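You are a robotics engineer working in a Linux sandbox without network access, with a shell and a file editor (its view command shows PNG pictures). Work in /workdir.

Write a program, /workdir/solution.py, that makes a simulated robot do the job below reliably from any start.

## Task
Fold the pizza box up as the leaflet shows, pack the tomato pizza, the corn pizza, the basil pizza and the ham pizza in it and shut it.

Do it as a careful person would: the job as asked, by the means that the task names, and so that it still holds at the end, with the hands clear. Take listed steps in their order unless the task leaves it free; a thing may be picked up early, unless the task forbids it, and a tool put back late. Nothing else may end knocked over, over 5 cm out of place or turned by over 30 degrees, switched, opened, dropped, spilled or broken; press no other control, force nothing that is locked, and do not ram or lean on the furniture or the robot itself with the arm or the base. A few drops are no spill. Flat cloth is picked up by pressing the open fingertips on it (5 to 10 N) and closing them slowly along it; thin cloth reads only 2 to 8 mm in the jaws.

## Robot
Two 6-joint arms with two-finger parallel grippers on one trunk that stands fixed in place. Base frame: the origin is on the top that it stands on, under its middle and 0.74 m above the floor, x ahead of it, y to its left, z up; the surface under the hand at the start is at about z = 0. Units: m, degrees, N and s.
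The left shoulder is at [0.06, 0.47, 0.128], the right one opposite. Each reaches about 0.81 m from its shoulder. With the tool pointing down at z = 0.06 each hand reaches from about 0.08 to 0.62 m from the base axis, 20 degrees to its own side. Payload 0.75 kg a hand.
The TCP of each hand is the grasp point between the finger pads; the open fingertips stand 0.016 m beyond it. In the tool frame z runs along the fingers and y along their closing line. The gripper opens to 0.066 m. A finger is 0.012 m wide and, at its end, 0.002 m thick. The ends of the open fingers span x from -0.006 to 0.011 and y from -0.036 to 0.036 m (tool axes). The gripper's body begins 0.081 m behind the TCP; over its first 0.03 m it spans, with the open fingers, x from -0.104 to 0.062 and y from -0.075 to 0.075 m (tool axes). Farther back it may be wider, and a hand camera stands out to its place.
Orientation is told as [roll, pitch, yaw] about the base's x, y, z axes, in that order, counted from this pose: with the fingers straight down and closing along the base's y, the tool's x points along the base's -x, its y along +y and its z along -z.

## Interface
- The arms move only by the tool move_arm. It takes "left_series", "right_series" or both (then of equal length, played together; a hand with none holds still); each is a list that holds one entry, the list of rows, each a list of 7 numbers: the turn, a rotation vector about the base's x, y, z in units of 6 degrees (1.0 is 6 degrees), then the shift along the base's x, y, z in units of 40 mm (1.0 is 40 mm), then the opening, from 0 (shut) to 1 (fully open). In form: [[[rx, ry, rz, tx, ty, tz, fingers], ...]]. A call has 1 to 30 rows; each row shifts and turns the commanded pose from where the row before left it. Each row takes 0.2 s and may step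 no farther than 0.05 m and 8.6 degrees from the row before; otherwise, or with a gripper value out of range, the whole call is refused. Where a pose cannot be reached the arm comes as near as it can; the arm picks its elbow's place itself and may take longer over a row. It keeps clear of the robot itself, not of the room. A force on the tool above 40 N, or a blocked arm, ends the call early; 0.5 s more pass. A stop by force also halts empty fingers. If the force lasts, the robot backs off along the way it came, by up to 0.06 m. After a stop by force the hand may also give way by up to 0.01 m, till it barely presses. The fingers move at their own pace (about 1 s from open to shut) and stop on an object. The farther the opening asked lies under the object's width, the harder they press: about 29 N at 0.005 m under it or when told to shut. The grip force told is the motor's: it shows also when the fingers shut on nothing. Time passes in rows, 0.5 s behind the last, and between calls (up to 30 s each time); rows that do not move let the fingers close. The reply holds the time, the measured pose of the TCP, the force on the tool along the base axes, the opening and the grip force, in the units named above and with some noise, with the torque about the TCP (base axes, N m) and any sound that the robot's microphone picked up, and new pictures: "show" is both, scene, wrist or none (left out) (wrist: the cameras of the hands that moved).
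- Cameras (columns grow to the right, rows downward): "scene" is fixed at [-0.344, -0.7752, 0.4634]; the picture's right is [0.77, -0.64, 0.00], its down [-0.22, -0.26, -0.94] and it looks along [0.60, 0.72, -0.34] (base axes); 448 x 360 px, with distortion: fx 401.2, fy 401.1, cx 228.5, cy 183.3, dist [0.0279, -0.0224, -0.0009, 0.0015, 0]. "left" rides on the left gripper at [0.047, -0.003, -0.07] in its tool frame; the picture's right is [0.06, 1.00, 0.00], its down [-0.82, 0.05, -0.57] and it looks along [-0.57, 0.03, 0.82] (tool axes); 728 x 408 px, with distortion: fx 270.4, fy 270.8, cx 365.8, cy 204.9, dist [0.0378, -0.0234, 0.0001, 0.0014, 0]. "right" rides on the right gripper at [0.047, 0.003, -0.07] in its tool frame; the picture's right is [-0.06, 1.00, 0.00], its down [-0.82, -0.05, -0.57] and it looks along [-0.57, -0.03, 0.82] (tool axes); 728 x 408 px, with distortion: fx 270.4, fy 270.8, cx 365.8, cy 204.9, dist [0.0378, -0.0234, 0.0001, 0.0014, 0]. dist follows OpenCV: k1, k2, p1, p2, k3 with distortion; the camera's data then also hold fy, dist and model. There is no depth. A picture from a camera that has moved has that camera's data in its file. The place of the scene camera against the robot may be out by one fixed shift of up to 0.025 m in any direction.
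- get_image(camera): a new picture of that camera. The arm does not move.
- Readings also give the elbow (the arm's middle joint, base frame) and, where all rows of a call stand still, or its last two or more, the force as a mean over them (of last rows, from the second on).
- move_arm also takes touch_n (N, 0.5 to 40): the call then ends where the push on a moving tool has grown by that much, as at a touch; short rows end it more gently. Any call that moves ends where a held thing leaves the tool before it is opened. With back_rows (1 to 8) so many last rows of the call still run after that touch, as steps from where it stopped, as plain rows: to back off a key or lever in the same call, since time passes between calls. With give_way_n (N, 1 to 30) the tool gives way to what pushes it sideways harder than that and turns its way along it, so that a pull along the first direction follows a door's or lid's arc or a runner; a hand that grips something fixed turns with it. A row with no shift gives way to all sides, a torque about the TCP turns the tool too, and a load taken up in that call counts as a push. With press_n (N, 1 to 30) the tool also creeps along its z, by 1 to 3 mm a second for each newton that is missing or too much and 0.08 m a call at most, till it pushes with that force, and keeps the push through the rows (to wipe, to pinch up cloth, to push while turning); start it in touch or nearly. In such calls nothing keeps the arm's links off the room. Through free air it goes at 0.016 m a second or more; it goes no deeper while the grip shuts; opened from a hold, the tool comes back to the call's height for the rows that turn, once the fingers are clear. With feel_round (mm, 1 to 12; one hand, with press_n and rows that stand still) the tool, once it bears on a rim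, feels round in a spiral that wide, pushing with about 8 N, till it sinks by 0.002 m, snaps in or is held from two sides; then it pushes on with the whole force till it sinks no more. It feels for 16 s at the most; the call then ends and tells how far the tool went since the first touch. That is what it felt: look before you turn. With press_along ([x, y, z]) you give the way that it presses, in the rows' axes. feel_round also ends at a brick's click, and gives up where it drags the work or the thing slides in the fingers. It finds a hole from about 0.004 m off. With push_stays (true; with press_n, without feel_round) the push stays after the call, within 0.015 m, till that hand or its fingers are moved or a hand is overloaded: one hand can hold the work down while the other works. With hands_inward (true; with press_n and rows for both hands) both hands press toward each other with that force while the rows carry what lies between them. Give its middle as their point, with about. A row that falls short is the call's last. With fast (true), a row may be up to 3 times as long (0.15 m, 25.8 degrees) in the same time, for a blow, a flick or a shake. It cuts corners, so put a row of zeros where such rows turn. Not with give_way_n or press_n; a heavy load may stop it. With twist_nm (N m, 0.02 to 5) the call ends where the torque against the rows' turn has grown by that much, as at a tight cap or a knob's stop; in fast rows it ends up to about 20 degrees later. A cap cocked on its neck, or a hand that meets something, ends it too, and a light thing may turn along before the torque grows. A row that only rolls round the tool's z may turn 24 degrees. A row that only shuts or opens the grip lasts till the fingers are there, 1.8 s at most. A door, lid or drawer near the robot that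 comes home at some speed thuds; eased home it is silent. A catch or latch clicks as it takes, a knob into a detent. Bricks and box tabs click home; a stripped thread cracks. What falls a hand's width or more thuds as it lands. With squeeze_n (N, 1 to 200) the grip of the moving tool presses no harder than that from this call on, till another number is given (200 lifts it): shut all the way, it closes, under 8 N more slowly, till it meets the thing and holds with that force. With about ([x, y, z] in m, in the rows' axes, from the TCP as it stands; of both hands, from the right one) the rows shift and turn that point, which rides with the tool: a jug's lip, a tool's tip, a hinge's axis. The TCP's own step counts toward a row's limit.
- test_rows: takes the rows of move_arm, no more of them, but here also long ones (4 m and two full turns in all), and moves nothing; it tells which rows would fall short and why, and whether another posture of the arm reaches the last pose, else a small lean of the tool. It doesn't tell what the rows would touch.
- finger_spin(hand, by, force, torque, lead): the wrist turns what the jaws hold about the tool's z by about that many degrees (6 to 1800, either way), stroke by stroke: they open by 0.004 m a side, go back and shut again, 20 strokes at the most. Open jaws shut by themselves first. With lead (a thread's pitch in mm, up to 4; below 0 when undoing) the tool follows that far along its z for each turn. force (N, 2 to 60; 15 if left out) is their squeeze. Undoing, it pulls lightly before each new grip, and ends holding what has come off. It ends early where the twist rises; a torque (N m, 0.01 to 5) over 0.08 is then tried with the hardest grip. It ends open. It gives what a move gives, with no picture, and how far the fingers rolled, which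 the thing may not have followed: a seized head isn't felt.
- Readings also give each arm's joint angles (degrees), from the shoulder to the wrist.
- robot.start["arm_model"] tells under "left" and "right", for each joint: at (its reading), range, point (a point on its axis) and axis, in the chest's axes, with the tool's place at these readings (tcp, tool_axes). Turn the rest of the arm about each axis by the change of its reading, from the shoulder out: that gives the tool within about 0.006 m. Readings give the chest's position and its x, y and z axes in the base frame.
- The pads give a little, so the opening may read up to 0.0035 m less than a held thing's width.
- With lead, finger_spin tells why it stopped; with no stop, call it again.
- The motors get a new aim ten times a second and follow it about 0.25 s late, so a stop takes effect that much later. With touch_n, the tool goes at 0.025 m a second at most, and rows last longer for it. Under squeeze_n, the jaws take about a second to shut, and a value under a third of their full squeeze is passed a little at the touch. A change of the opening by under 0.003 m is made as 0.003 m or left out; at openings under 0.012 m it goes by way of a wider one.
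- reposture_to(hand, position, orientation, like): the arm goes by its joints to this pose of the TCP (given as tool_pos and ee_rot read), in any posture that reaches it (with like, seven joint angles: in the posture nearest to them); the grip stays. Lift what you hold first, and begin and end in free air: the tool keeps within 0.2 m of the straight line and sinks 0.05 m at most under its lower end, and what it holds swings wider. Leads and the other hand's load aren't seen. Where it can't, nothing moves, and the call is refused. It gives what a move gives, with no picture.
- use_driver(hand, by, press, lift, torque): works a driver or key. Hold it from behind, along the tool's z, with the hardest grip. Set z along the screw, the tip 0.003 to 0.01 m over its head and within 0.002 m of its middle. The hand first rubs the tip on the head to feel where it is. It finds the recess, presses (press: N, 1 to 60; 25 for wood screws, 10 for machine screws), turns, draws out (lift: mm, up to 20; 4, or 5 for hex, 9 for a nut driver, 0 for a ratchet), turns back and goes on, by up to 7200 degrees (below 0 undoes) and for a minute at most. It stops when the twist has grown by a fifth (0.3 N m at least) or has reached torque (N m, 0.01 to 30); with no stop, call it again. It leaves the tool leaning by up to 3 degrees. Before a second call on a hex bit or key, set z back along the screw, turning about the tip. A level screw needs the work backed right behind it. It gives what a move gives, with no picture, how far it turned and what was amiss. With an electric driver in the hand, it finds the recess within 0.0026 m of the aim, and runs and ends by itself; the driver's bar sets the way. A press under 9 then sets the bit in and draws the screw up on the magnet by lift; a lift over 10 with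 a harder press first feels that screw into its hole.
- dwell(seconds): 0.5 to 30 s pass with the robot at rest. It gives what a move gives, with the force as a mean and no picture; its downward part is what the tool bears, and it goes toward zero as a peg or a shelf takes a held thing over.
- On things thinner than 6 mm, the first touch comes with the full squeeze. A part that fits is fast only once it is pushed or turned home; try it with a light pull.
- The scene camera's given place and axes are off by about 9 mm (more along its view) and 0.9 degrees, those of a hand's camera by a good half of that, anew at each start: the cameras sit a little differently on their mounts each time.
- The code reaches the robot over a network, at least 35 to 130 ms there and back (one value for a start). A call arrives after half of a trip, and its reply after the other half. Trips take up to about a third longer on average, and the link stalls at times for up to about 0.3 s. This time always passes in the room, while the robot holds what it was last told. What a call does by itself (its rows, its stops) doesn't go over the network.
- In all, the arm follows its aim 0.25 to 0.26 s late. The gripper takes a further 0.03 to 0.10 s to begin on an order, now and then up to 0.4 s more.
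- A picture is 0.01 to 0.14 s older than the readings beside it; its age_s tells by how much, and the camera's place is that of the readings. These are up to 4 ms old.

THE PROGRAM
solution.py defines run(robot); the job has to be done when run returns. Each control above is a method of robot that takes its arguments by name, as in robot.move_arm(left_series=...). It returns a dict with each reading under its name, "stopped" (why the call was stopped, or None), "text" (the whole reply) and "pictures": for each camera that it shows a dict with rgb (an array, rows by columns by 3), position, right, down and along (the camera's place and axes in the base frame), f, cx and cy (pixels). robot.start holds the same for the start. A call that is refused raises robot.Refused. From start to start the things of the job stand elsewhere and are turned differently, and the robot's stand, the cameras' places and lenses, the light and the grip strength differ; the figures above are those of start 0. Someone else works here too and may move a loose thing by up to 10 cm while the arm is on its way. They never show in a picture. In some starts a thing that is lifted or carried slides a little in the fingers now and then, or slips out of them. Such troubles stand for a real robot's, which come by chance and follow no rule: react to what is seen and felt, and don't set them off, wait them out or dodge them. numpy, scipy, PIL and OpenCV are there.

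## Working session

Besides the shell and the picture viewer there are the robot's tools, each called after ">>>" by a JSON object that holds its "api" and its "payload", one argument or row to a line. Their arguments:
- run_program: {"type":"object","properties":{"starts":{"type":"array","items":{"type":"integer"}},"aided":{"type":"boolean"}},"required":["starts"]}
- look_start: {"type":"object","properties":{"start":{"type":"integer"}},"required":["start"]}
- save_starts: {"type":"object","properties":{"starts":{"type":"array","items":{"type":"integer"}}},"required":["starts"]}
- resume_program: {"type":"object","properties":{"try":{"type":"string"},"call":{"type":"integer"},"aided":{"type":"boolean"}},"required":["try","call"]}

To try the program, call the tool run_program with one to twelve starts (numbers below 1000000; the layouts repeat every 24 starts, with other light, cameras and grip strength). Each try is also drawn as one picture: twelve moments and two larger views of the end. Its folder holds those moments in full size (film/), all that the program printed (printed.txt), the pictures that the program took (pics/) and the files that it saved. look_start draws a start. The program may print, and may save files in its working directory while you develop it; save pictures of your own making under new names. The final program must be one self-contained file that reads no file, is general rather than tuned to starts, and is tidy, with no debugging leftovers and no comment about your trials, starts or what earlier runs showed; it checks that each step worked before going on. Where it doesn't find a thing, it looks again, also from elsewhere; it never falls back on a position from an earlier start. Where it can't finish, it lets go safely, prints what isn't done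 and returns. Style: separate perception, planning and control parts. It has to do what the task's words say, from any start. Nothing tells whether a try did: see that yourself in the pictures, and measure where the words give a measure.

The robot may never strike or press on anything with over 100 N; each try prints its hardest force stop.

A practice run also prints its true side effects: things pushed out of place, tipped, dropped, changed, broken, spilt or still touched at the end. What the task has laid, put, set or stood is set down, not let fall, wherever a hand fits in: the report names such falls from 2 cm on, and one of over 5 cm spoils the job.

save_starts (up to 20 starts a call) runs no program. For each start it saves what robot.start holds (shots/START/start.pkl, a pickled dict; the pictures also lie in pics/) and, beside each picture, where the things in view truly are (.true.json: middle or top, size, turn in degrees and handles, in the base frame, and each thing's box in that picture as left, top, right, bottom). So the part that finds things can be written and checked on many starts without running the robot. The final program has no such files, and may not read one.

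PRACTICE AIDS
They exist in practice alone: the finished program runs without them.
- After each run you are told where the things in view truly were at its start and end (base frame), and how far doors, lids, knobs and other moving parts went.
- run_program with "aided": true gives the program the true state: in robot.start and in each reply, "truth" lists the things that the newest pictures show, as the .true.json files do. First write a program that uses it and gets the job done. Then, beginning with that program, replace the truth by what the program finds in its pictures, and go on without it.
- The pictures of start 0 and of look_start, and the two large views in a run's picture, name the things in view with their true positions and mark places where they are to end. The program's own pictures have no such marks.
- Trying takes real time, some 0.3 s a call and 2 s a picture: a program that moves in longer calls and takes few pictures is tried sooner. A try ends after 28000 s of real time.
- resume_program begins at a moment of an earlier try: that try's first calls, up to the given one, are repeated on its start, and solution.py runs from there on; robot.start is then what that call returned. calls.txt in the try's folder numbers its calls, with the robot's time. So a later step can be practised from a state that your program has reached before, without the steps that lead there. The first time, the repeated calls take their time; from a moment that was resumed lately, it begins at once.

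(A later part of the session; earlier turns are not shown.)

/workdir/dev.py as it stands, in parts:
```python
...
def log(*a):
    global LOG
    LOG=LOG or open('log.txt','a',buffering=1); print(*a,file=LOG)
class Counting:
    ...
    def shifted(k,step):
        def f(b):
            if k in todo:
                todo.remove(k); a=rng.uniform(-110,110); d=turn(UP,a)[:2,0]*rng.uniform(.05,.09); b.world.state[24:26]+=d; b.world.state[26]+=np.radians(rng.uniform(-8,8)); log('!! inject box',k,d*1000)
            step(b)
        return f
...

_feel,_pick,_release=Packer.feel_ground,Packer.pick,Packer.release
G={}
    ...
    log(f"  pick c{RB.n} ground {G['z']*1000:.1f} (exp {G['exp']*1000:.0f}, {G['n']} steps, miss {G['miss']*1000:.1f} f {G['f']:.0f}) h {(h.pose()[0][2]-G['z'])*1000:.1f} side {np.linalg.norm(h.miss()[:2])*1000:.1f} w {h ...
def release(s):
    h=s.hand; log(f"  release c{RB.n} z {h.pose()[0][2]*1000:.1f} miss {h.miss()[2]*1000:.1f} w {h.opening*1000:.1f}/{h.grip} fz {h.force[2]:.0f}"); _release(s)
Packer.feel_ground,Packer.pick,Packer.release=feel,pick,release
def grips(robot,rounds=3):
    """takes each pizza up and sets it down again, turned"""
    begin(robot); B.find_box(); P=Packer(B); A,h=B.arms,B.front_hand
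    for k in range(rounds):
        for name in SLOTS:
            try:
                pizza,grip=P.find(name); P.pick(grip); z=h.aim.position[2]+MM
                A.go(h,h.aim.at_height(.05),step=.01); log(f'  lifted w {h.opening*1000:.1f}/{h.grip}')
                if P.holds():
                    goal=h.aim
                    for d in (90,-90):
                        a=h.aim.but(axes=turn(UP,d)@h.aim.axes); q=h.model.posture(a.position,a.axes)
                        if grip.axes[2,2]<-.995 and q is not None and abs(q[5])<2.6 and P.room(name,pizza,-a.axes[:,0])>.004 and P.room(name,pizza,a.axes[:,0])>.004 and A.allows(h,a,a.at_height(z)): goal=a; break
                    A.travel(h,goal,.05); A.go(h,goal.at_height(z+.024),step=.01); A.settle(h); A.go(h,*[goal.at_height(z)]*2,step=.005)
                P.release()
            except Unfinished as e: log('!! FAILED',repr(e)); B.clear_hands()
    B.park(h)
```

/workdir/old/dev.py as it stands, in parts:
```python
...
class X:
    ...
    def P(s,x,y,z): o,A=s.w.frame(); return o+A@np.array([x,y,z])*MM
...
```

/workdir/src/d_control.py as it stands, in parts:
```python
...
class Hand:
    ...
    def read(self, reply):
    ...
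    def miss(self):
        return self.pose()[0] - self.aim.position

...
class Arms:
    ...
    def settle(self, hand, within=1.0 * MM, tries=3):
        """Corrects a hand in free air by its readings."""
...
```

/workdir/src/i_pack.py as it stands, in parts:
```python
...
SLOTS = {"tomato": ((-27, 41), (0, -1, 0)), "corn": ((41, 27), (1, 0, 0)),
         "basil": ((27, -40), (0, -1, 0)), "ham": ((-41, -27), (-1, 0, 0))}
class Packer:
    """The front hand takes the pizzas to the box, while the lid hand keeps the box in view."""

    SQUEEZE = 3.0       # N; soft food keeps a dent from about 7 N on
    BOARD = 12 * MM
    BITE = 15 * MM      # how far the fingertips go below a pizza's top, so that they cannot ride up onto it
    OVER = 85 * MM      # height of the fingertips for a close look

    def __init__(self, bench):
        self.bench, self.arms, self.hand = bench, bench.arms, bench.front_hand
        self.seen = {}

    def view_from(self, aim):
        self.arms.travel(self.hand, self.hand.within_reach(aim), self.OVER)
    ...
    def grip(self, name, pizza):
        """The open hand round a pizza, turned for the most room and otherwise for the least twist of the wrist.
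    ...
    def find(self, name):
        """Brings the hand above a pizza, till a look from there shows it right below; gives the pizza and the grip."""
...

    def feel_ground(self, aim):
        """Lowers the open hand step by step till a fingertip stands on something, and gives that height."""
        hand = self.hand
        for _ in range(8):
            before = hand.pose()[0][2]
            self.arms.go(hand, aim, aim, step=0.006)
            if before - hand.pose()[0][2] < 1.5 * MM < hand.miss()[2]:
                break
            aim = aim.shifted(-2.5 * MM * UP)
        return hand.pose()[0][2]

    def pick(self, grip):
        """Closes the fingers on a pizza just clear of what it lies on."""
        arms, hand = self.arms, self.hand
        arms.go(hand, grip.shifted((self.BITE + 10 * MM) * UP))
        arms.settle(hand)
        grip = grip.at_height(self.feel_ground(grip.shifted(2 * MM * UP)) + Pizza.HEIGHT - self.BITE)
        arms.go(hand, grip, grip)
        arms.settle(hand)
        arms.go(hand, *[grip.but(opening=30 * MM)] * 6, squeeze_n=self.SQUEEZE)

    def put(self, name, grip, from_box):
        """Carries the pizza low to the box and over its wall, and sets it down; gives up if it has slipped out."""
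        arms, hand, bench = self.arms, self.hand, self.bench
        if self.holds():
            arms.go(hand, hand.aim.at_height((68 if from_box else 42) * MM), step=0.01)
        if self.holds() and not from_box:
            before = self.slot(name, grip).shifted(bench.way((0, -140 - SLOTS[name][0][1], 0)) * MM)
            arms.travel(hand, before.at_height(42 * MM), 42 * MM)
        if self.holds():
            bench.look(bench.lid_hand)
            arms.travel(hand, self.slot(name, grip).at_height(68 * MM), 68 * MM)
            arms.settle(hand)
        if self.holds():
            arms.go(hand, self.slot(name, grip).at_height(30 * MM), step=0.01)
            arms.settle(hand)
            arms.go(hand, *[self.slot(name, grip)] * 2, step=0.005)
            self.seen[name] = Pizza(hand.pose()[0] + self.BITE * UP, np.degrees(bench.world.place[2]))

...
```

```bash
cd /workdir && python3 - <<'EOF'
p='src/i_pack.py'; s=open(p).read()
a=s.index('    def feel_ground'); b=s.index('    def put(')
s=s[:a]+'''    def pick(self, grip):
        arms, hand = self.arms, self.hand
        arms.go(hand, grip.shifted((self.BITE + 10 * MM) * UP))
        arms.settle(hand)
        arms.go(hand, grip, grip, step=0.006)
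        arms.go(hand, *[grip.but(opening=30 * MM)] * 6, squeeze_n=self.SQUEEZE)

'''+s[b:]
s=s.replace("    BITE = 15 * MM      # how far the fingertips go below a pizza's top, so that they cannot ride up onto it","    BITE = 14.5 * MM    # how far the fingertips go below a pizza's top: just clear of what it lies on")
open(p,'w').write(s)
d=open('dev.py').read()
a=d.index('_feel,_pick,_release='); b=d.index('def release(s)')
d=d[:a]+'''_pick,_release=Packer.pick,Packer.release
def pick(s,grip):
    _pick(s,grip); h=s.hand
    if RB: log(f"  pick c{RB.n} bite {s.BITE*1000:.1f} miss {h.miss()[2]*1000:.1f} side {np.linalg.norm(h.miss()[:2])*1000:.1f} w {h.opening*1000:.1f}/{h.grip}")
'''+d[b:]
d=d.replace('''    h=s.hand; log(f"  release c''','''    h=s.hand; RB and log(f"  release c''').replace("Packer.feel_ground,Packer.pick,Packer.release=feel,pick,release","Packer.pick,Packer.release=pick,release")
d=d.replace("            try:\n                pizza,grip=P.find(name);","            P.BITE,P.SQUEEZE=(.011,3.5) if name in old else (Packer.BITE,Packer.SQUEEZE)\n            try:\n                pizza,grip=P.find(name);")
d=d.replace("P=Packer(B); A,h=B.arms,B.front_hand\n","P=Packer(B); A,h=B.arms,B.front_hand\n    old=list(np.random.default_rng(int(abs(robot.start['left_tool_pos'][0])*1e4)).permutation(list(SLOTS))[:2]); print('old grip:',*old)\n")
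d=d.replace("rounds=3","rounds=6")
open('dev.py','w').write(d)
EOF
python3 mock.py | tail -3; sed -n 10,20p src/i_pack.py
```

```text
class Packer:
    """The front hand takes the pizzas to the box, while the lid hand keeps the box in view."""

    SQUEEZE = 3.0       # N; soft food keeps a dent from about 7 N on
    BOARD = 12 * MM
    BITE = 14.5 * MM    # how far the fingertips go below a pizza's top: just clear of what it lies on
    OVER = 85 * MM      # height of the fingertips for a close look

    def __init__(self, bench):
        self.bench, self.arms, self.hand = bench, bench.arms, bench.front_hand
```

>>> {"api": "run_program", "payload": {
  "starts": [209,185,186,187,189,190,191,194,195,196],
  "aided": true
}}

```text
start 209: the program ran to its end; ended at 728 s after 537 calls; force stops 0; side effects: none; picture: runs/117_start209/film.png
truly, at the start (base frame, m): pizza box middle [0.158, 0.129, 0.002], turned -9.0 degrees; tomato pizza middle [0.147, -0.221, 0.021], turned -63.0 degrees; corn pizza middle [0.185, -0.307, 0.021], turned 20.0 degrees; basil pizza middle [0.28, -0.265, 0.021], turned 116.0 degrees; ham pizza middle [0.243, -0.179, 0.021], turned -159.0 degrees; pizza box right front ear middle [0.251, -0.004, 0.002], turned to -0.0 degrees (shut 90.0, open 0.0); pizza box right side middle [0.269, 0.112, 0.002], turned to 0.0 degrees (shut 90.0, open 0.0); leaflet middle [0.436, 0.24, 0.133], turned -92.0 degrees; pizza box right back ear middle [0.286, 0.227, 0.002], turned to 0.0 degrees (shut 90.0, open 0.0); pizza box front wall middle [0.141, 0.013, 0.002], turned to -0.0 degrees (shut 90.0, open 0.0); pizza box wall top middle [0.136, -0.015, 0.002], turned to -0.0 degrees (shut 90.0, open 0.0); pizza box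 inner wall middle [0.132, -0.042, 0.002], turned to 0.0 degrees (shut 90.0, open 0.0); pizza box back wall middle [0.176, 0.244, 0.002], turned to -0.0 degrees (shut 90.0, open 0.0); wooden serving board middle [0.214, -0.243, 0.006], turned -66.0 degrees; pizza box right lid wing middle [0.293, 0.343, 0.002], turned to 0.0 degrees (shut 90.0, open 0.0); pizza box left side middle [0.048, 0.146, 0.002], turned to 0.0 degrees (shut 90.0, open 0.0)
truly, at the end (base frame, m): pizza box middle [0.158, 0.129, 0.002], turned -9.0 degrees; tomato pizza middle [0.136, -0.232, 0.021], turned 114.0 degrees; pizza box inside top [0.158, 0.131, 0.003], turned -9.0 degrees; corn pizza middle [0.17, -0.308, 0.021], turned 105.0 degrees; basil pizza middle [0.267, -0.262, 0.021], turned -67.0 degrees; ham pizza middle [0.236, -0.179, 0.021], turned 18.0 degrees; pizza box lid middle [0.192, 0.355, 0.002], turned to 0.0 degrees (shut 90.0, open 0.0); pizza box right lid wing middle [0.293, 0.343, 0.002], turned to 0.0 degrees (shut 90.0, open 0.0); pizza box lid flap middle [0.208, 0.46, 0.002], turned to 0.0 degrees (shut 90.0, open 0.0); leaflet middle [0.436, 0.24, 0.133], turned -92.0 degrees; wooden serving board middle [0.214, -0.243, 0.006], turned -66.0 degrees; pizza box back wall middle [0.176, 0.244, 0.002], turned to -0.0 degrees (shut 90.0, open 0.0); pizza box right back ear middle [0.286, 0.227, 0.002], turned to 0.0 degrees (shut 90.0, open 0.0); pizza box left lid wing middle [0.093, 0.373, 0.002], turned to 0.0 degrees (shut 90.0, open 0.0); pizza box left back ear middle [0.065, 0.261, 0.002], turned to 0.0 degrees (shut 90.0, open 0.0); pizza box right side middle [0.269, 0.112, 0.002], turned to 0.0 degrees (shut 90.0, open 0.0)
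truly, parts that move: pizza box right front ear turns from 90 (shut) to 0 (open) degrees: -0 at the start, -0 to -0 on the way, -0 at the end; pizza box right side turns from 90 (shut) to 0 (open) degrees: 0 at the start, 0 to 0 on the way, 0 at the end; pizza box right back ear turns from 90 (shut) to 0 (open) degrees: 0 at the start, 0 to 0 on the way, 0 at the end; pizza box front wall turns from 90 (shut) to 0 (open) degrees: -0 at the start, -0 to -0 on the way, -0 at the end; pizza box wall top turns from 90 (shut) to 0 (open) degrees: -0 at the start, -0 to -0 on the way, -0 at the end; pizza box inner wall turns from 90 (shut) to 0 (open) degrees: 0 at the start, 0 to 0 on the way, 0 at the end; pizza box back wall turns from 90 (shut) to 0 (open) degrees: -0 at the start, -0 to -0 on the way, -0 at the end; pizza box right lid wing turns from 90 (shut) to 0 (open) degrees: 0 at the start, 0 to 0 on the way, 0 at the end
old grip: corn basil

start 185: the program ran to its end; ended at 723 s after 526 calls; force stops 1, the hardest at 41 N; side effects: pizza tomato broken; pizza corn broken; picture: runs/117_start185/film.png
truly, at the start (base frame, m): pizza box middle [0.158, 0.129, 0.002], turned -9.0 degrees; tomato pizza middle [0.147, -0.221, 0.021], turned -63.0 degrees; pizza box inside top [0.159, 0.131, 0.003], turned -9.0 degrees; corn pizza middle [0.185, -0.307, 0.021], turned 20.0 degrees; basil pizza middle [0.28, -0.266, 0.021], turned 116.0 degrees; ham pizza middle [0.243, -0.179, 0.021], turned -159.0 degrees; pizza box right front ear middle [0.251, -0.004, 0.002], turned to -0.0 degrees (shut 90.0, open 0.0); pizza box right side middle [0.269, 0.112, 0.002], turned to 0.0 degrees (shut 90.0, open 0.0); pizza box front wall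 middle [0.141, 0.013, 0.002], turned to -0.0 degrees (shut 90.0, open 0.0); pizza box wall top middle [0.136, -0.015, 0.002], turned to -0.0 degrees (shut 90.0, open 0.0); pizza box inner wall middle [0.132, -0.042, 0.002], turned to 0.0 degrees (shut 90.0, open 0.0); pizza box right back ear middle [0.286, 0.227, 0.002], turned to 0.0 degrees (shut 90.0, open 0.0); leaflet middle [0.436, 0.24, 0.133], turned -92.0 degrees; wooden serving board middle [0.214, -0.243, 0.006], turned -66.0 degrees; pizza box back wall middle [0.176, 0.244, 0.002], turned to -0.0 degrees (shut 90.0, open 0.0); pizza box left side middle [0.048, 0.146, 0.002], turned to 0.0 degrees (shut 90.0, open 0.0)
truly, at the end (base frame, m): pizza box middle [0.158, 0.129, 0.002], turned -9.0 degrees; tomato pizza middle [0.142, -0.222, 0.017], turned -156.0 degrees; pizza box inside top [0.159, 0.131, 0.003], turned -9.0 degrees; corn pizza middle [0.167, -0.302, 0.018], turned -162.0 degrees; basil pizza middle [0.276, -0.268, 0.021], turned -67.0 degrees; ham pizza middle [0.242, -0.183, 0.021], turned 17.0 degrees; pizza box lid middle [0.193, 0.355, 0.002], turned to 0.0 degrees (shut 90.0, open 0.0); pizza box right lid wing middle [0.293, 0.343, 0.002], turned to 0.0 degrees (shut 90.0, open 0.0); pizza box lid flap middle [0.209, 0.46, 0.002], turned to 0.0 degrees (shut 90.0, open 0.0); leaflet middle [0.436, 0.24, 0.133], turned -92.0 degrees; pizza box back wall middle [0.176, 0.244, 0.002], turned to -0.0 degrees (shut 90.0, open 0.0); wooden serving board middle [0.214, -0.241, 0.006], turned -67.0 degrees; pizza box right back ear middle [0.286, 0.227, 0.002], turned to 0.0 degrees (shut 90.0, open 0.0); pizza box left lid wing middle [0.093, 0.373, 0.002], turned to 0.0 degrees (shut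 90.0, open 0.0); pizza box left back ear middle [0.066, 0.26, 0.002], turned to 0.0 degrees (shut 90.0, open 0.0); pizza box right side middle [0.269, 0.112, 0.002], turned to 0.0 degrees (shut 90.0, open 0.0)
truly, parts that move: pizza box right front ear turns from 90 (shut) to 0 (open) degrees: -0 at the start, -0 to -0 on the way, -0 at the end; pizza box right side turns from 90 (shut) to 0 (open) degrees: 0 at the start, 0 to 0 on the way, 0 at the end; pizza box front wall turns from 90 (shut) to 0 (open) degrees: -0 at the start, -0 to -0 on the way, -0 at the end; pizza box wall top turns from 90 (shut) to 0 (open) degrees: -0 at the start, -0 to -0 on the way, -0 at the end; pizza box inner wall turns from 90 (shut) to 0 (open) degrees: 0 at the start, 0 to 0 on the way, 0 at the end; pizza box right back ear turns from 90 (shut) to 0 (open) degrees: 0 at the start, 0 to 0 on the way, 0 at the end; pizza box back wall turns from 90 (shut) to 0 (open) degrees: -0 at the start, -0 to -0 on the way, -0 at the end; pizza box left side turns from 90 (shut) to 0 (open) degrees: 0 at the start, 0 to 0 on the way, 0 at the end
old grip: basil corn

start 186: the program ran to its end; ended at 658 s after 536 calls; force stops 0; side effects: none; picture: runs/117_start186/film.png
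truly, at the start (base frame, m): pizza box middle [0.179, 0.073, 0.002], turned 9.0 degrees; tomato pizza middle [0.021, -0.239, 0.021], turned -61.0 degrees; pizza box inside top [0.178, 0.074, 0.003], turned 9.0 degrees; corn pizza middle [0.062, -0.324, 0.021], turned 22.0 degrees; basil pizza middle [0.155, -0.279, 0.021], turned 118.0 degrees; ham pizza middle [0.115, -0.194, 0.021], turned -157.0 degrees; pizza box right front ear middle [0.308, -0.025, 0.002], turned to -0.0 degrees (shut 90.0, open 0.0); pizza box right side middle [0.289, 0.091, 0.002], turned to 0.0 degrees (shut 90.0, open 0.0); pizza box front wall middle [0.198, -0.042, 0.002], turned to -0.0 degrees (shut 90.0, open 0.0); pizza box wall top middle [0.203, -0.07, 0.002], turned to -0.0 degrees (shut 90.0, open 0.0); pizza box inner wall middle [0.207, -0.098, 0.002], turned to 0.0 degrees (shut 90.0, open 0.0); pizza box left front ear middle [0.088, -0.061, 0.002], turned to -0.0 degrees (shut 90.0, open 0.0); pizza box right back ear middle [0.27, 0.206, 0.002], turned to 0.0 degrees (shut 90.0, open 0.0); leaflet middle [0.485, 0.183, 0.133], turned -87.0 degrees; pizza box left side middle [0.069, 0.054, 0.002], turned to 0.0 degrees (shut 90.0, open 0.0); pizza box back wall middle [0.16, 0.188, 0.002], turned to -0.0 degrees (shut 90.0, open 0.0)
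truly, at the end (base frame, m): pizza box middle [0.179, 0.073, 0.002], turned 9.0 degrees; tomato pizza middle [0.017, -0.258, 0.021], turned 26.0 degrees; pizza box inside top [0.178, 0.074, 0.003], turned 9.0 degrees; corn pizza middle [0.058, -0.322, 0.021], turned 21.0 degrees; basil pizza middle [0.141, -0.28, 0.021], turned -67.0 degrees; ham pizza middle [0.111, -0.204, 0.021], turned 19.0 degrees; pizza box right lid wing middle [0.241, 0.318, 0.002], turned to 0.0 degrees (shut 90.0, open 0.0); pizza box lid middle [0.141, 0.298, 0.002], turned to 0.0 degrees (shut 90.0, open 0.0); pizza box lid flap middle [0.124, 0.403, 0.002], turned to 0.0 degrees (shut 90.0, open 0.0); pizza box right back ear middle [0.27, 0.206, 0.002], turned to 0.0 degrees (shut 90.0, open 0.0); wooden serving board middle [0.088, -0.259, 0.006], turned -64.0 degrees; pizza box back wall middle [0.16, 0.188, 0.002], turned to -0.0 degrees (shut 90.0, open 0.0); pizza box left lid wing middle [0.041, 0.285, 0.002], turned to 0.0 degrees (shut 90.0, open 0.0); leaflet middle [0.485, 0.183, 0.133], turned -87.0 degrees; pizza box inner wall middle [0.207, -0.098, 0.002], turned to 0.0 degrees (shut 90.0, open 0.0); pizza box left back ear middle [0.05, 0.169, 0.002], turned to 0.0 degrees (shut 90.0, open 0.0)
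truly, parts that move: pizza box right front ear turns from 90 (shut) to 0 (open) degrees: -0 at the start, -0 to -0 on the way, -0 at the end; pizza box right side turns from 90 (shut) to 0 (open) degrees: 0 at the start, 0 to 0 on the way, 0 at the end; pizza box front wall turns from 90 (shut) to 0 (open) degrees: -0 at the start, -0 to -0 on the way, -0 at the end; pizza box wall top turns from 90 (shut) to 0 (open) degrees: -0 at the start, -0 to -0 on the way, -0 at the end; pizza box inner wall turns from 90 (shut) to 0 (open) degrees: 0 at the start, 0 to 0 on the way, 0 at the end; pizza box left front ear turns from 90 (shut) to 0 (open) degrees: -0 at the start, -0 to -0 on the way, -0 at the end; pizza box right back ear turns from 90 (shut) to 0 (open) degrees: 0 at the start, 0 to 0 on the way, 0 at the end; pizza box left side turns from 90 (shut) to 0 (open) degrees: 0 at the start, 0 to 0 on the way, 0 at the end
old grip: basil corn

start 187: the program ran to its end; ended at 723 s after 522 calls; force stops 0; side effects: none; picture: runs/117_start187/film.png
truly, at the start (base frame, m): pizza box middle [0.186, -0.108, 0.002], turned -177.0 degrees; tomato pizza middle [0.101, 0.175, 0.021], turned 89.0 degrees; pizza box inside top [0.186, -0.11, 0.003], turned -177.0 degrees; corn pizza middle [0.108, 0.269, 0.021], turned 172.0 degrees; basil pizza middle [0.004, 0.276, 0.021], turned -92.0 degrees; ham pizza middle [-0.003, 0.183, 0.021], turned -7.0 degrees; pizza box left front ear middle [0.291, 0.015, 0.002], turned to -0.0 degrees (shut 90.0, open 0.0); pizza box left side middle [0.297, -0.102, 0.002], turned to 0.0 degrees (shut 90.0, open 0.0); pizza box front wall middle [0.179, 0.008, 0.002], turned to -0.0 degrees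 (shut 90.0, open 0.0); pizza box wall top middle [0.178, 0.037, 0.002], turned to -0.0 degrees (shut 90.0, open 0.0); pizza box inner wall middle [0.176, 0.064, 0.002], turned to 0.0 degrees (shut 90.0, open 0.0); pizza box right front ear middle [0.068, 0.003, 0.002], turned to -0.0 degrees (shut 90.0, open 0.0); pizza box left back ear middle [0.304, -0.218, 0.002], turned to 0.0 degrees (shut 90.0, open 0.0); pizza box right side middle [0.074, -0.115, 0.002], turned to 0.0 degrees (shut 90.0, open 0.0); pizza box back wall middle [0.192, -0.225, 0.002], turned to -0.0 degrees (shut 90.0, open 0.0); pizza box right back ear middle [0.081, -0.231, 0.002], turned to 0.0 degrees (shut 90.0, open 0.0)
truly, at the end (base frame, m): pizza box middle [0.186, -0.108, 0.002], turned -177.0 degrees; tomato pizza middle [0.113, 0.186, 0.021], turned -90.0 degrees; pizza box inside top [0.186, -0.11, 0.003], turned -177.0 degrees; corn pizza middle [0.127, 0.277, 0.021], turned -5.0 degrees; basil pizza middle [0.013, 0.282, 0.021], turned 89.0 degrees; ham pizza middle [-0.002, 0.187, 0.021], turned -8.0 degrees; pizza box lid middle [0.199, -0.336, 0.002], turned to 0.0 degrees (shut 90.0, open 0.0); pizza box left lid wing middle [0.3, -0.334, 0.002], turned to 0.0 degrees (shut 90.0, open 0.0); pizza box lid flap middle [0.205, -0.443, 0.002], turned to 0.0 degrees (shut 90.0, open 0.0); pizza box back wall middle [0.192, -0.225, 0.002], turned to -0.0 degrees (shut 90.0, open 0.0); pizza box right lid wing middle [0.097, -0.345, 0.002], turned to 0.0 degrees (shut 90.0, open 0.0); pizza box left back ear middle [0.304, -0.218, 0.002], turned to 0.0 degrees (shut 90.0, open 0.0); pizza box right back ear middle [0.081, -0.231, 0.002], turned to 0.0 degrees (shut 90.0, open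 0.0); wooden serving board middle [0.053, 0.225, 0.006], turned 86.0 degrees; pizza box left side middle [0.297, -0.102, 0.002], turned to 0.0 degrees (shut 90.0, open 0.0); pizza box inner wall middle [0.176, 0.064, 0.002], turned to 0.0 degrees (shut 90.0, open 0.0)
truly, parts that move: pizza box left front ear turns from 90 (shut) to 0 (open) degrees: -0 at the start, -0 to -0 on the way, -0 at the end; pizza box left side turns from 90 (shut) to 0 (open) degrees: 0 at the start, 0 to 0 on the way, 0 at the end; pizza box front wall turns from 90 (shut) to 0 (open) degrees: -0 at the start, -0 to -0 on the way, -0 at the end; pizza box wall top turns from 90 (shut) to 0 (open) degrees: -0 at the start, -0 to -0 on the way, -0 at the end; pizza box inner wall turns from 90 (shut) to 0 (open) degrees: 0 at the start, 0 to 0 on the way, 0 at the end; pizza box right front ear turns from 90 (shut) to 0 (open) degrees: -0 at the start, -0 to -0 on the way, -0 at the end; pizza box left back ear turns from 90 (shut) to 0 (open) degrees: 0 at the start, 0 to 0 on the way, 0 at the end; pizza box right side turns from 90 (shut) to 0 (open) degrees: 0 at the start, 0 to 0 on the way, 0 at the end
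old grip: ham tomato

start 189: the program ran to its end; ended at 764 s after 556 calls; force stops 0; side effects: none; picture: runs/117_start189/film.png
truly, at the start (base frame, m): pizza box middle [0.191, -0.072, 0.002], turned -171.0 degrees; tomato pizza middle [0.15, 0.199, 0.021], turned 81.0 degrees; pizza box inside top [0.192, -0.074, 0.003], turned -171.0 degrees; corn pizza middle [0.169, 0.291, 0.021], turned 164.0 degrees; basil pizza middle [0.067, 0.313, 0.021], turned -100.0 degrees; ham pizza middle [0.048, 0.221, 0.021], turned -15.0 degrees; pizza box left front ear middle [0.284, 0.061, 0.002], turned to -0.0 degrees (shut 90.0, open 0.0); pizza box left side middle [0.302, -0.055, 0.002], turned to 0.0 degrees (shut 90.0, open 0.0); pizza box front wall middle [0.173, 0.043, 0.002], turned to -0.0 degrees (shut 90.0, open 0.0); pizza box wall top middle [0.169, 0.071, 0.002], turned to -0.0 degrees (shut 90.0, open 0.0); pizza box inner wall middle [0.165, 0.099, 0.002], turned to 0.0 degrees (shut 90.0, open 0.0); pizza box left back ear middle [0.319, -0.17, 0.002], turned to 0.0 degrees (shut 90.0, open 0.0); pizza box back wall middle [0.209, -0.188, 0.002], turned to -0.0 degrees (shut 90.0, open 0.0); pizza box right front ear middle [0.063, 0.027, 0.002], turned to -0.0 degrees (shut 90.0, open 0.0); pizza box right side middle [0.081, -0.089, 0.002], turned to 0.0 degrees (shut 90.0, open 0.0); pizza box right back ear middle [0.099, -0.204, 0.002], turned to 0.0 degrees (shut 90.0, open 0.0)
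truly, at the end (base frame, m): pizza box middle [0.191, -0.072, 0.002], turned -171.0 degrees; tomato pizza middle [0.158, 0.205, 0.021], turned -98.0 degrees; pizza box inside top [0.192, -0.074, 0.003], turned -171.0 degrees; corn pizza middle [0.178, 0.292, 0.021], turned -103.0 degrees; basil pizza middle [0.071, 0.308, 0.021], turned -9.0 degrees; ham pizza middle [0.05, 0.223, 0.021], turned 166.0 degrees; pizza box lid flap middle [0.243, -0.403, 0.002], turned to 0.0 degrees (shut 90.0, open 0.0); pizza box lid middle [0.226, -0.298, 0.002], turned to 0.0 degrees (shut 90.0, open 0.0); pizza box left lid wing middle [0.327, -0.286, 0.002], turned to 0.0 degrees (shut 90.0, open 0.0); pizza box right lid wing middle [0.126, -0.317, 0.002], turned to 0.0 degrees (shut 90.0, open 0.0); wooden serving board middle [0.109, 0.256, 0.006], turned 78.0 degrees; pizza box back wall middle [0.209, -0.188, 0.002], turned to -0.0 degrees (shut 90.0, open 0.0); pizza box left back ear middle [0.319, -0.17, 0.002], turned to 0.0 degrees (shut 90.0, open 0.0); pizza box right back ear middle [0.099, -0.204, 0.002], turned to 0.0 degrees (shut 90.0, open 0.0); pizza box inner wall middle [0.165, 0.099, 0.002], turned to 0.0 degrees (shut 90.0, open 0.0); pizza box wall top middle [0.169, 0.071, 0.002], turned to -0.0 degrees (shut 90.0, open 0.0)
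truly, parts that move: pizza box left front ear turns from 90 (shut) to 0 (open) degrees: -0 at the start, -0 to -0 on the way, -0 at the end; pizza box left side turns from 90 (shut) to 0 (open) degrees: 0 at the start, 0 to 0 on the way, 0 at the end; pizza box front wall turns from 90 (shut) to 0 (open) degrees: -0 at the start, -0 to -0 on the way, -0 at the end; pizza box wall top turns from 90 (shut) to 0 (open) degrees: -0 at the start, -0 to -0 on the way, -0 at the end; pizza box inner wall turns from 90 (shut) to 0 (open) degrees: 0 at the start, 0 to 0 on the way, 0 at the end; pizza box left back ear turns from 90 (shut) to 0 (open) degrees: 0 at the start, 0 to 0 on the way, 0 at the end; pizza box back wall turns from 90 (shut) to 0 (open) degrees: -0 at the start, -0 to -0 on the way, -0 at the end; pizza box right front ear turns from 90 (shut) to 0 (open) degrees: -0 at the start, -0 to -0 on the way, -0 at the end
old grip: basil corn

start 190: the program ran to its end; ended at 699 s after 489 calls; force stops 0; side effects: none; picture: runs/117_start190/film.png
truly, at the start (base frame, m): pizza box middle [0.197, -0.107, 0.002], turned 177.0 degrees; tomato pizza middle [0.225, 0.19, 0.021], turned 96.0 degrees; pizza box inside top [0.197, -0.109, 0.003], turned 177.0 degrees; corn pizza middle [0.22, 0.284, 0.021], turned 179.0 degrees; basil pizza middle [0.116, 0.279, 0.021], turned -85.0 degrees; ham pizza middle [0.121, 0.185, 0.021], turned 0.0 degrees; pizza box left front ear middle [0.314, 0.004, 0.002], turned to -0.0 degrees (shut 90.0, open 0.0); pizza box front wall middle [0.203, 0.009, 0.002], turned to -0.0 degrees (shut 90.0, open 0.0); pizza box wall top middle [0.204, 0.038, 0.002], turned to -0.0 degrees (shut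 90.0, open 0.0); pizza box inner wall middle [0.205, 0.065, 0.002], turned to 0.0 degrees (shut 90.0, open 0.0); pizza box left side middle [0.309, -0.113, 0.002], turned to 0.0 degrees (shut 90.0, open 0.0); pizza box right front ear middle [0.091, 0.015, 0.002], turned to -0.0 degrees (shut 90.0, open 0.0); pizza box right side middle [0.085, -0.102, 0.002], turned to 0.0 degrees (shut 90.0, open 0.0); pizza box left back ear middle [0.303, -0.229, 0.002], turned to 0.0 degrees (shut 90.0, open 0.0); wooden serving board middle [0.17, 0.235, 0.006], turned 93.0 degrees; pizza box back wall middle [0.191, -0.224, 0.002], turned to -0.0 degrees (shut 90.0, open 0.0)
truly, at the end (base frame, m): pizza box middle [0.197, -0.107, 0.002], turned 177.0 degrees; tomato pizza middle [0.24, 0.203, 0.021], turned -84.0 degrees; pizza box inside top [0.197, -0.109, 0.003], turned 177.0 degrees; corn pizza middle [0.228, 0.286, 0.021], turned 0.0 degrees; basil pizza middle [0.129, 0.285, 0.021], turned 93.0 degrees; ham pizza middle [0.126, 0.194, 0.021], turned 179.0 degrees; pizza box left lid wing middle [0.287, -0.344, 0.002], turned to 0.0 degrees (shut 90.0, open 0.0); pizza box lid middle [0.186, -0.335, 0.002], turned to 0.0 degrees (shut 90.0, open 0.0); pizza box lid flap middle [0.181, -0.442, 0.002], turned to 0.0 degrees (shut 90.0, open 0.0); wooden serving board middle [0.17, 0.235, 0.006], turned 93.0 degrees; pizza box back wall middle [0.191, -0.224, 0.002], turned to -0.0 degrees (shut 90.0, open 0.0); pizza box left back ear middle [0.303, -0.229, 0.002], turned to 0.0 degrees (shut 90.0, open 0.0); pizza box right lid wing middle [0.084, -0.334, 0.002], turned to 0.0 degrees (shut 90.0, open 0.0); pizza box right back ear middle [0.08, -0.218, 0.002], turned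 to 0.0 degrees (shut 90.0, open 0.0); pizza box left side middle [0.309, -0.113, 0.002], turned to 0.0 degrees (shut 90.0, open 0.0); pizza box inner wall middle [0.205, 0.065, 0.002], turned to 0.0 degrees (shut 90.0, open 0.0)
truly, parts that move: pizza box left front ear turns from 90 (shut) to 0 (open) degrees: -0 at the start, -0 to -0 on the way, -0 at the end; pizza box front wall turns from 90 (shut) to 0 (open) degrees: -0 at the start, -0 to -0 on the way, -0 at the end; pizza box wall top turns from 90 (shut) to 0 (open) degrees: -0 at the start, -0 to -0 on the way, -0 at the end; pizza box inner wall turns from 90 (shut) to 0 (open) degrees: 0 at the start, 0 to 0 on the way, 0 at the end; pizza box left side turns from 90 (shut) to 0 (open) degrees: 0 at the start, 0 to 0 on the way, 0 at the end; pizza box right front ear turns from 90 (shut) to 0 (open) degrees: -0 at the start, -0 to -0 on the way, -0 at the end; pizza box right side turns from 90 (shut) to 0 (open) degrees: 0 at the start, 0 to 0 on the way, 0 at the end; pizza box left back ear turns from 90 (shut) to 0 (open) degrees: 0 at the start, 0 to 0 on the way, 0 at the end
old grip: tomato ham

start 191: the program ran to its end; ended at 702 s after 518 calls; force stops 0; side effects: none; picture: runs/117_start191/film.png
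truly, at the start (base frame, m): pizza box middle [0.16, -0.071, 0.002], turned -179.0 degrees; tomato pizza middle [0.192, 0.24, 0.021], turned 123.0 degrees; pizza box inside top [0.16, -0.072, 0.003], turned -179.0 degrees; corn pizza middle [0.145, 0.322, 0.021], turned -154.0 degrees; basil pizza middle [0.055, 0.269, 0.021], turned -58.0 degrees; ham pizza middle [0.102, 0.188, 0.021], turned 27.0 degrees; pizza box left front ear middle [0.271, 0.048, 0.002], turned to -0.0 degrees (shut 90.0, open 0.0); pizza box left side middle [0.272, -0.069, 0.002], turned to 0.0 degrees (shut 90.0, open 0.0); pizza box front wall middle [0.159, 0.046, 0.002], turned to -0.0 degrees (shut 90.0, open 0.0); pizza box wall top middle [0.159, 0.075, 0.002], turned to -0.0 degrees (shut 90.0, open 0.0); pizza box inner wall middle [0.159, 0.103, 0.002], turned to 0.0 degrees (shut 90.0, open 0.0); pizza box left back ear middle [0.273, -0.186, 0.002], turned to 0.0 degrees (shut 90.0, open 0.0); pizza box back wall middle [0.162, -0.187, 0.002], turned to -0.0 degrees (shut 90.0, open 0.0); pizza box right front ear middle [0.048, 0.046, 0.002], turned to -0.0 degrees (shut 90.0, open 0.0); pizza box right side middle [0.049, -0.072, 0.002], turned to 0.0 degrees (shut 90.0, open 0.0); wooden serving board middle [0.124, 0.255, 0.006], turned 120.0 degrees
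truly, at the end (base frame, m): pizza box middle [0.16, -0.071, 0.002], turned -179.0 degrees; tomato pizza middle [0.194, 0.255, 0.021], turned -57.0 degrees; pizza box inside top [0.16, -0.072, 0.003], turned -179.0 degrees; corn pizza middle [0.141, 0.332, 0.021], turned -154.0 degrees; basil pizza middle [0.061, 0.291, 0.021], turned 121.0 degrees; ham pizza middle [0.097, 0.206, 0.021], turned -153.0 degrees; pizza box left lid wing middle [0.264, -0.301, 0.002], turned to 0.0 degrees (shut 90.0, open 0.0); pizza box lid flap middle [0.164, -0.406, 0.002], turned to 0.0 degrees (shut 90.0, open 0.0); pizza box lid middle [0.163, -0.299, 0.002], turned to 0.0 degrees (shut 90.0, open 0.0); wooden serving board middle [0.124, 0.255, 0.006], turned 120.0 degrees; pizza box left back ear middle [0.273, -0.186, 0.002], turned to 0.0 degrees (shut 90.0, open 0.0); pizza box back wall middle [0.162, -0.187, 0.002], turned to -0.0 degrees (shut 90.0, open 0.0); pizza box right lid wing middle [0.061, -0.303, 0.002], turned to 0.0 degrees (shut 90.0, open 0.0); pizza box right back ear middle [0.05, -0.188, 0.002], turned to 0.0 degrees (shut 90.0, open 0.0); pizza box inner wall middle [0.159, 0.103, 0.002], turned to 0.0 degrees (shut 90.0, open 0.0); pizza box left side middle [0.272, -0.069, 0.002], turned to 0.0 degrees (shut 90.0, open 0.0)
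truly, parts that move: pizza box left front ear turns from 90 (shut) to 0 (open) degrees: -0 at the start, -0 to -0 on the way, -0 at the end; pizza box left side turns from 90 (shut) to 0 (open) degrees: 0 at the start, 0 to 0 on the way, 0 at the end; pizza box front wall turns from 90 (shut) to 0 (open) degrees: -0 at the start, -0 to -0 on the way, -0 at the end; pizza box wall top turns from 90 (shut) to 0 (open) degrees: -0 at the start, -0 to -0 on the way, -0 at the end; pizza box inner wall turns from 90 (shut) to 0 (open) degrees: 0 at the start, 0 to 0 on the way, 0 at the end; pizza box left back ear turns from 90 (shut) to 0 (open) degrees: 0 at the start, 0 to 0 on the way, 0 at the end; pizza box back wall turns from 90 (shut) to 0 (open) degrees: -0 at the start, -0 to -0 on the way, -0 at the end; pizza box right front ear turns from 90 (shut) to 0 (open) degrees: -0 at the start, -0 to -0 on the way, -0 at the end
old grip: tomato ham

start 194: the program ran to its end; ended at 735 s after 511 calls; force stops 0; side effects: none; picture: runs/117_start194/film.png
truly, at the start (base frame, m): pizza box middle [0.205, -0.076, 0.002], turned -174.0 degrees; tomato pizza middle [0.135, 0.206, 0.021], turned 120.0 degrees; pizza box inside top [0.205, -0.078, 0.003], turned -174.0 degrees; corn pizza middle [0.092, 0.29, 0.021], turned -157.0 degrees; basil pizza middle [0.0, 0.242, 0.021], turned -61.0 degrees; ham pizza middle [0.042, 0.159, 0.021], turned 24.0 degrees; pizza box left front ear middle [0.304, 0.052, 0.002], turned to -0.0 degrees (shut 90.0, open 0.0); pizza box left side middle [0.316, -0.065, 0.002], turned to 0.0 degrees (shut 90.0, open 0.0); pizza box front wall middle [0.193, 0.04, 0.002], turned to -0.0 degrees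 (shut 90.0, open 0.0); pizza box wall top middle [0.19, 0.068, 0.002], turned to -0.0 degrees (shut 90.0, open 0.0); pizza box inner wall middle [0.187, 0.096, 0.002], turned to 0.0 degrees (shut 90.0, open 0.0); pizza box left back ear middle [0.328, -0.18, 0.002], turned to 0.0 degrees (shut 90.0, open 0.0); pizza box back wall middle [0.217, -0.192, 0.002], turned to -0.0 degrees (shut 90.0, open 0.0); pizza box right front ear middle [0.082, 0.029, 0.002], turned to -0.0 degrees (shut 90.0, open 0.0); pizza box right side middle [0.094, -0.088, 0.002], turned to 0.0 degrees (shut 90.0, open 0.0); pizza box right back ear middle [0.106, -0.203, 0.002], turned to 0.0 degrees (shut 90.0, open 0.0)
truly, at the end (base frame, m): pizza box middle [0.205, -0.076, 0.002], turned -174.0 degrees; tomato pizza middle [0.143, 0.22, 0.021], turned -60.0 degrees; pizza box inside top [0.205, -0.078, 0.003], turned -174.0 degrees; corn pizza middle [0.098, 0.306, 0.021], turned 24.0 degrees; basil pizza middle [0.007, 0.25, 0.021], turned 122.0 degrees; ham pizza middle [0.046, 0.168, 0.021], turned -156.0 degrees; pizza box lid flap middle [0.24, -0.41, 0.002], turned to 0.0 degrees (shut 90.0, open 0.0); pizza box lid middle [0.229, -0.303, 0.002], turned to 0.0 degrees (shut 90.0, open 0.0); pizza box left lid wing middle [0.33, -0.296, 0.002], turned to 0.0 degrees (shut 90.0, open 0.0); pizza box right lid wing middle [0.128, -0.317, 0.002], turned to 0.0 degrees (shut 90.0, open 0.0); pizza box back wall middle [0.217, -0.192, 0.002], turned to -0.0 degrees (shut 90.0, open 0.0); pizza box left back ear middle [0.328, -0.18, 0.002], turned to 0.0 degrees (shut 90.0, open 0.0); wooden serving board middle [0.067, 0.224, 0.006], turned 117.0 degrees; pizza box right back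 ear middle [0.106, -0.203, 0.002], turned to 0.0 degrees (shut 90.0, open 0.0); pizza box inner wall middle [0.187, 0.096, 0.002], turned to 0.0 degrees (shut 90.0, open 0.0); pizza box wall top middle [0.19, 0.068, 0.002], turned to -0.0 degrees (shut 90.0, open 0.0)
truly, parts that move: pizza box left front ear turns from 90 (shut) to 0 (open) degrees: -0 at the start, -0 to -0 on the way, -0 at the end; pizza box left side turns from 90 (shut) to 0 (open) degrees: 0 at the start, 0 to 0 on the way, 0 at the end; pizza box front wall turns from 90 (shut) to 0 (open) degrees: -0 at the start, -0 to -0 on the way, -0 at the end; pizza box wall top turns from 90 (shut) to 0 (open) degrees: -0 at the start, -0 to -0 on the way, -0 at the end; pizza box inner wall turns from 90 (shut) to 0 (open) degrees: 0 at the start, 0 to 0 on the way, 0 at the end; pizza box left back ear turns from 90 (shut) to 0 (open) degrees: 0 at the start, 0 to 0 on the way, 0 at the end; pizza box back wall turns from 90 (shut) to 0 (open) degrees: -0 at the start, -0 to -0 on the way, -0 at the end; pizza box right front ear turns from 90 (shut) to 0 (open) degrees: -0 at the start, -0 to -0 on the way, -0 at the end
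old grip: tomato basil

start 195: the program ran to its end; ended at 706 s after 504 calls; force stops 0; side effects: none; picture: runs/117_start195/film.png
truly, at the start (base frame, m): pizza box middle [0.203, 0.104, 0.002], turned 10.0 degrees; tomato pizza middle [0.141, -0.17, 0.021], turned -85.0 degrees; pizza box inside top [0.203, 0.106, 0.003], turned 10.0 degrees; corn pizza middle [0.144, -0.264, 0.021], turned -2.0 degrees; basil pizza middle [0.248, -0.26, 0.021], turned 94.0 degrees; ham pizza middle [0.245, -0.166, 0.021], turned 179.0 degrees; leaflet middle [0.474, 0.061, 0.133], turned -84.0 degrees; pizza box right front ear middle [0.334, 0.009, 0.002], turned to -0.0 degrees (shut 90.0, open 0.0); pizza box right side middle [0.313, 0.124, 0.002], turned to 0.0 degrees (shut 90.0, open 0.0); pizza box front wall middle [0.224, -0.011, 0.002], turned to -0.0 degrees (shut 90.0, open 0.0); pizza box wall top middle [0.229, -0.039, 0.002], turned to -0.0 degrees (shut 90.0, open 0.0); pizza box inner wall middle [0.234, -0.066, 0.002], turned to 0.0 degrees (shut 90.0, open 0.0); pizza box right back ear middle [0.292, 0.239, 0.002], turned to 0.0 degrees (shut 90.0, open 0.0); pizza box left front ear middle [0.115, -0.032, 0.002], turned to -0.0 degrees (shut 90.0, open 0.0); pizza box back wall middle [0.182, 0.219, 0.002], turned to -0.0 degrees (shut 90.0, open 0.0); pizza box left side middle [0.093, 0.084, 0.002], turned to 0.0 degrees (shut 90.0, open 0.0)
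truly, at the end (base frame, m): pizza box middle [0.203, 0.104, 0.002], turned 10.0 degrees; tomato pizza middle [0.134, -0.176, 0.021], turned 93.0 degrees; pizza box inside top [0.203, 0.106, 0.003], turned 10.0 degrees; corn pizza middle [0.138, -0.266, 0.021], turned 177.0 degrees; basil pizza middle [0.24, -0.259, 0.021], turned -87.0 degrees; ham pizza middle [0.237, -0.17, 0.021], turned -3.0 degrees; pizza box right lid wing middle [0.261, 0.35, 0.002], turned to 0.0 degrees (shut 90.0, open 0.0); pizza box lid middle [0.162, 0.329, 0.002], turned to 0.0 degrees (shut 90.0, open 0.0); pizza box lid flap middle [0.142, 0.434, 0.002], turned to 0.0 degrees (shut 90.0, open 0.0); pizza box right back ear middle [0.292, 0.239, 0.002], turned to 0.0 degrees (shut 90.0, open 0.0); wooden serving board middle [0.194, -0.215, 0.006], turned -88.0 degrees; pizza box back wall middle [0.182, 0.219, 0.002], turned to -0.0 degrees (shut 90.0, open 0.0); pizza box left lid wing middle [0.061, 0.313, 0.002], turned to 0.0 degrees (shut 90.0, open 0.0); pizza box left back ear middle [0.072, 0.198, 0.002], turned to 0.0 degrees (shut 90.0, open 0.0); pizza box right side middle [0.313, 0.124, 0.002], turned to 0.0 degrees (shut 90.0, open 0.0); pizza box inner wall middle [0.234, -0.066, 0.002], turned to 0.0 degrees (shut 90.0, open 0.0)
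truly, parts that move: pizza box right front ear turns from 90 (shut) to 0 (open) degrees: -0 at the start, -0 to -0 on the way, -0 at the end; pizza box right side turns from 90 (shut) to 0 (open) degrees: 0 at the start, 0 to 0 on the way, 0 at the end; pizza box front wall turns from 90 (shut) to 0 (open) degrees: -0 at the start, -0 to -0 on the way, -0 at the end; pizza box wall top turns from 90 (shut) to 0 (open) degrees: -0 at the start, -0 to -0 on the way, -0 at the end; pizza box inner wall turns from 90 (shut) to 0 (open) degrees: 0 at the start, 0 to 0 on the way, 0 at the end; pizza box right back ear turns from 90 (shut) to 0 (open) degrees: 0 at the start, 0 to 0 on the way, 0 at the end; pizza box left front ear turns from 90 (shut) to 0 (open) degrees: -0 at the start, -0 to -0 on the way, -0 at the end; pizza box back wall turns from 90 (shut) to 0 (open) degrees: -0 at the start, -0 to -0 on the way, -0 at the end
old grip: basil corn

start 196: the program ran to its end; ended at 721 s after 512 calls; force stops 0; side effects: none; picture: runs/117_start196/film.png
truly, at the start (base frame, m): pizza box middle [0.194, 0.102, 0.002], turned -3.0 degrees; tomato pizza middle [0.113, -0.199, 0.021], turned -80.0 degrees; pizza box inside top [0.194, 0.103, 0.003], turned -3.0 degrees; corn pizza middle [0.125, -0.293, 0.021], turned 3.0 degrees; basil pizza middle [0.228, -0.28, 0.021], turned 99.0 degrees; ham pizza middle [0.216, -0.186, 0.021], turned -176.0 degrees; pizza box right lid wing middle [0.306, 0.328, 0.002], turned to 0.0 degrees (shut 90.0, open 0.0); pizza box lid flap middle [0.209, 0.437, 0.002], turned to 0.0 degrees (shut 90.0, open 0.0); wooden serving board middle [0.171, -0.239, 0.006], turned -83.0 degrees; pizza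 box lid middle [0.204, 0.33, 0.002], turned to 0.0 degrees (shut 90.0, open 0.0); pizza box right back ear middle [0.31, 0.213, 0.002], turned to 0.0 degrees (shut 90.0, open 0.0); pizza box back wall middle [0.199, 0.218, 0.002], turned to -0.0 degrees (shut 90.0, open 0.0); pizza box left lid wing middle [0.103, 0.338, 0.002], turned to 0.0 degrees (shut 90.0, open 0.0); leaflet middle [0.433, -0.019, 0.133], turned -99.0 degrees; pizza box inner wall middle [0.186, -0.071, 0.002], turned to 0.0 degrees (shut 90.0, open 0.0); pizza box wall top middle [0.187, -0.043, 0.002], turned to -0.0 degrees (shut 90.0, open 0.0)
truly, at the end (base frame, m): pizza box middle [0.194, 0.102, 0.002], turned -3.0 degrees; tomato pizza middle [0.108, -0.202, 0.021], turned 97.0 degrees; pizza box inside top [0.194, 0.103, 0.003], turned -3.0 degrees; corn pizza middle [0.114, -0.297, 0.021], turned -177.0 degrees; basil pizza middle [0.225, -0.279, 0.021], turned -84.0 degrees; ham pizza middle [0.214, -0.189, 0.021], turned 0.0 degrees; pizza box lid middle [0.204, 0.33, 0.002], turned to 0.0 degrees (shut 90.0, open 0.0); pizza box right lid wing middle [0.306, 0.328, 0.002], turned to 0.0 degrees (shut 90.0, open 0.0); pizza box lid flap middle [0.209, 0.437, 0.002], turned to 0.0 degrees (shut 90.0, open 0.0); wooden serving board middle [0.171, -0.24, 0.006], turned -83.0 degrees; pizza box left lid wing middle [0.103, 0.338, 0.002], turned to 0.0 degrees (shut 90.0, open 0.0); pizza box back wall middle [0.199, 0.218, 0.002], turned to -0.0 degrees (shut 90.0, open 0.0); pizza box right back ear middle [0.31, 0.213, 0.002], turned to 0.0 degrees (shut 90.0, open 0.0); pizza box left back ear middle [0.088, 0.223, 0.002], turned to 0.0 degrees (shut 90.0, open 0.0); pizza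 box right side middle [0.305, 0.097, 0.002], turned to 0.0 degrees (shut 90.0, open 0.0); pizza box inner wall middle [0.186, -0.071, 0.002], turned to 0.0 degrees (shut 90.0, open 0.0)
truly, parts that move: pizza box right lid wing turns from 90 (shut) to 0 (open) degrees: 0 at the start, 0 to 0 on the way, 0 at the end; pizza box lid flap turns from 90 (shut) to 0 (open) degrees: 0 at the start, 0 to 0 on the way, 0 at the end; pizza box lid turns from 90 (shut) to 0 (open) degrees: 0 at the start, 0 to 0 on the way, 0 at the end; pizza box right back ear turns from 90 (shut) to 0 (open) degrees: 0 at the start, 0 to 0 on the way, 0 at the end; pizza box back wall turns from 90 (shut) to 0 (open) degrees: -0 at the start, -0 to -0 on the way, -0 at the end; pizza box left lid wing turns from 90 (shut) to 0 (open) degrees: 0 at the start, 0 to 0 on the way, 0 at the end; pizza box inner wall turns from 90 (shut) to 0 (open) degrees: 0 at the start, 0 to 0 on the way, 0 at the end; pizza box wall top turns from 90 (shut) to 0 (open) degrees: -0 at the start, -0 to -0 on the way, -0 at the end
old grip: corn basil
```

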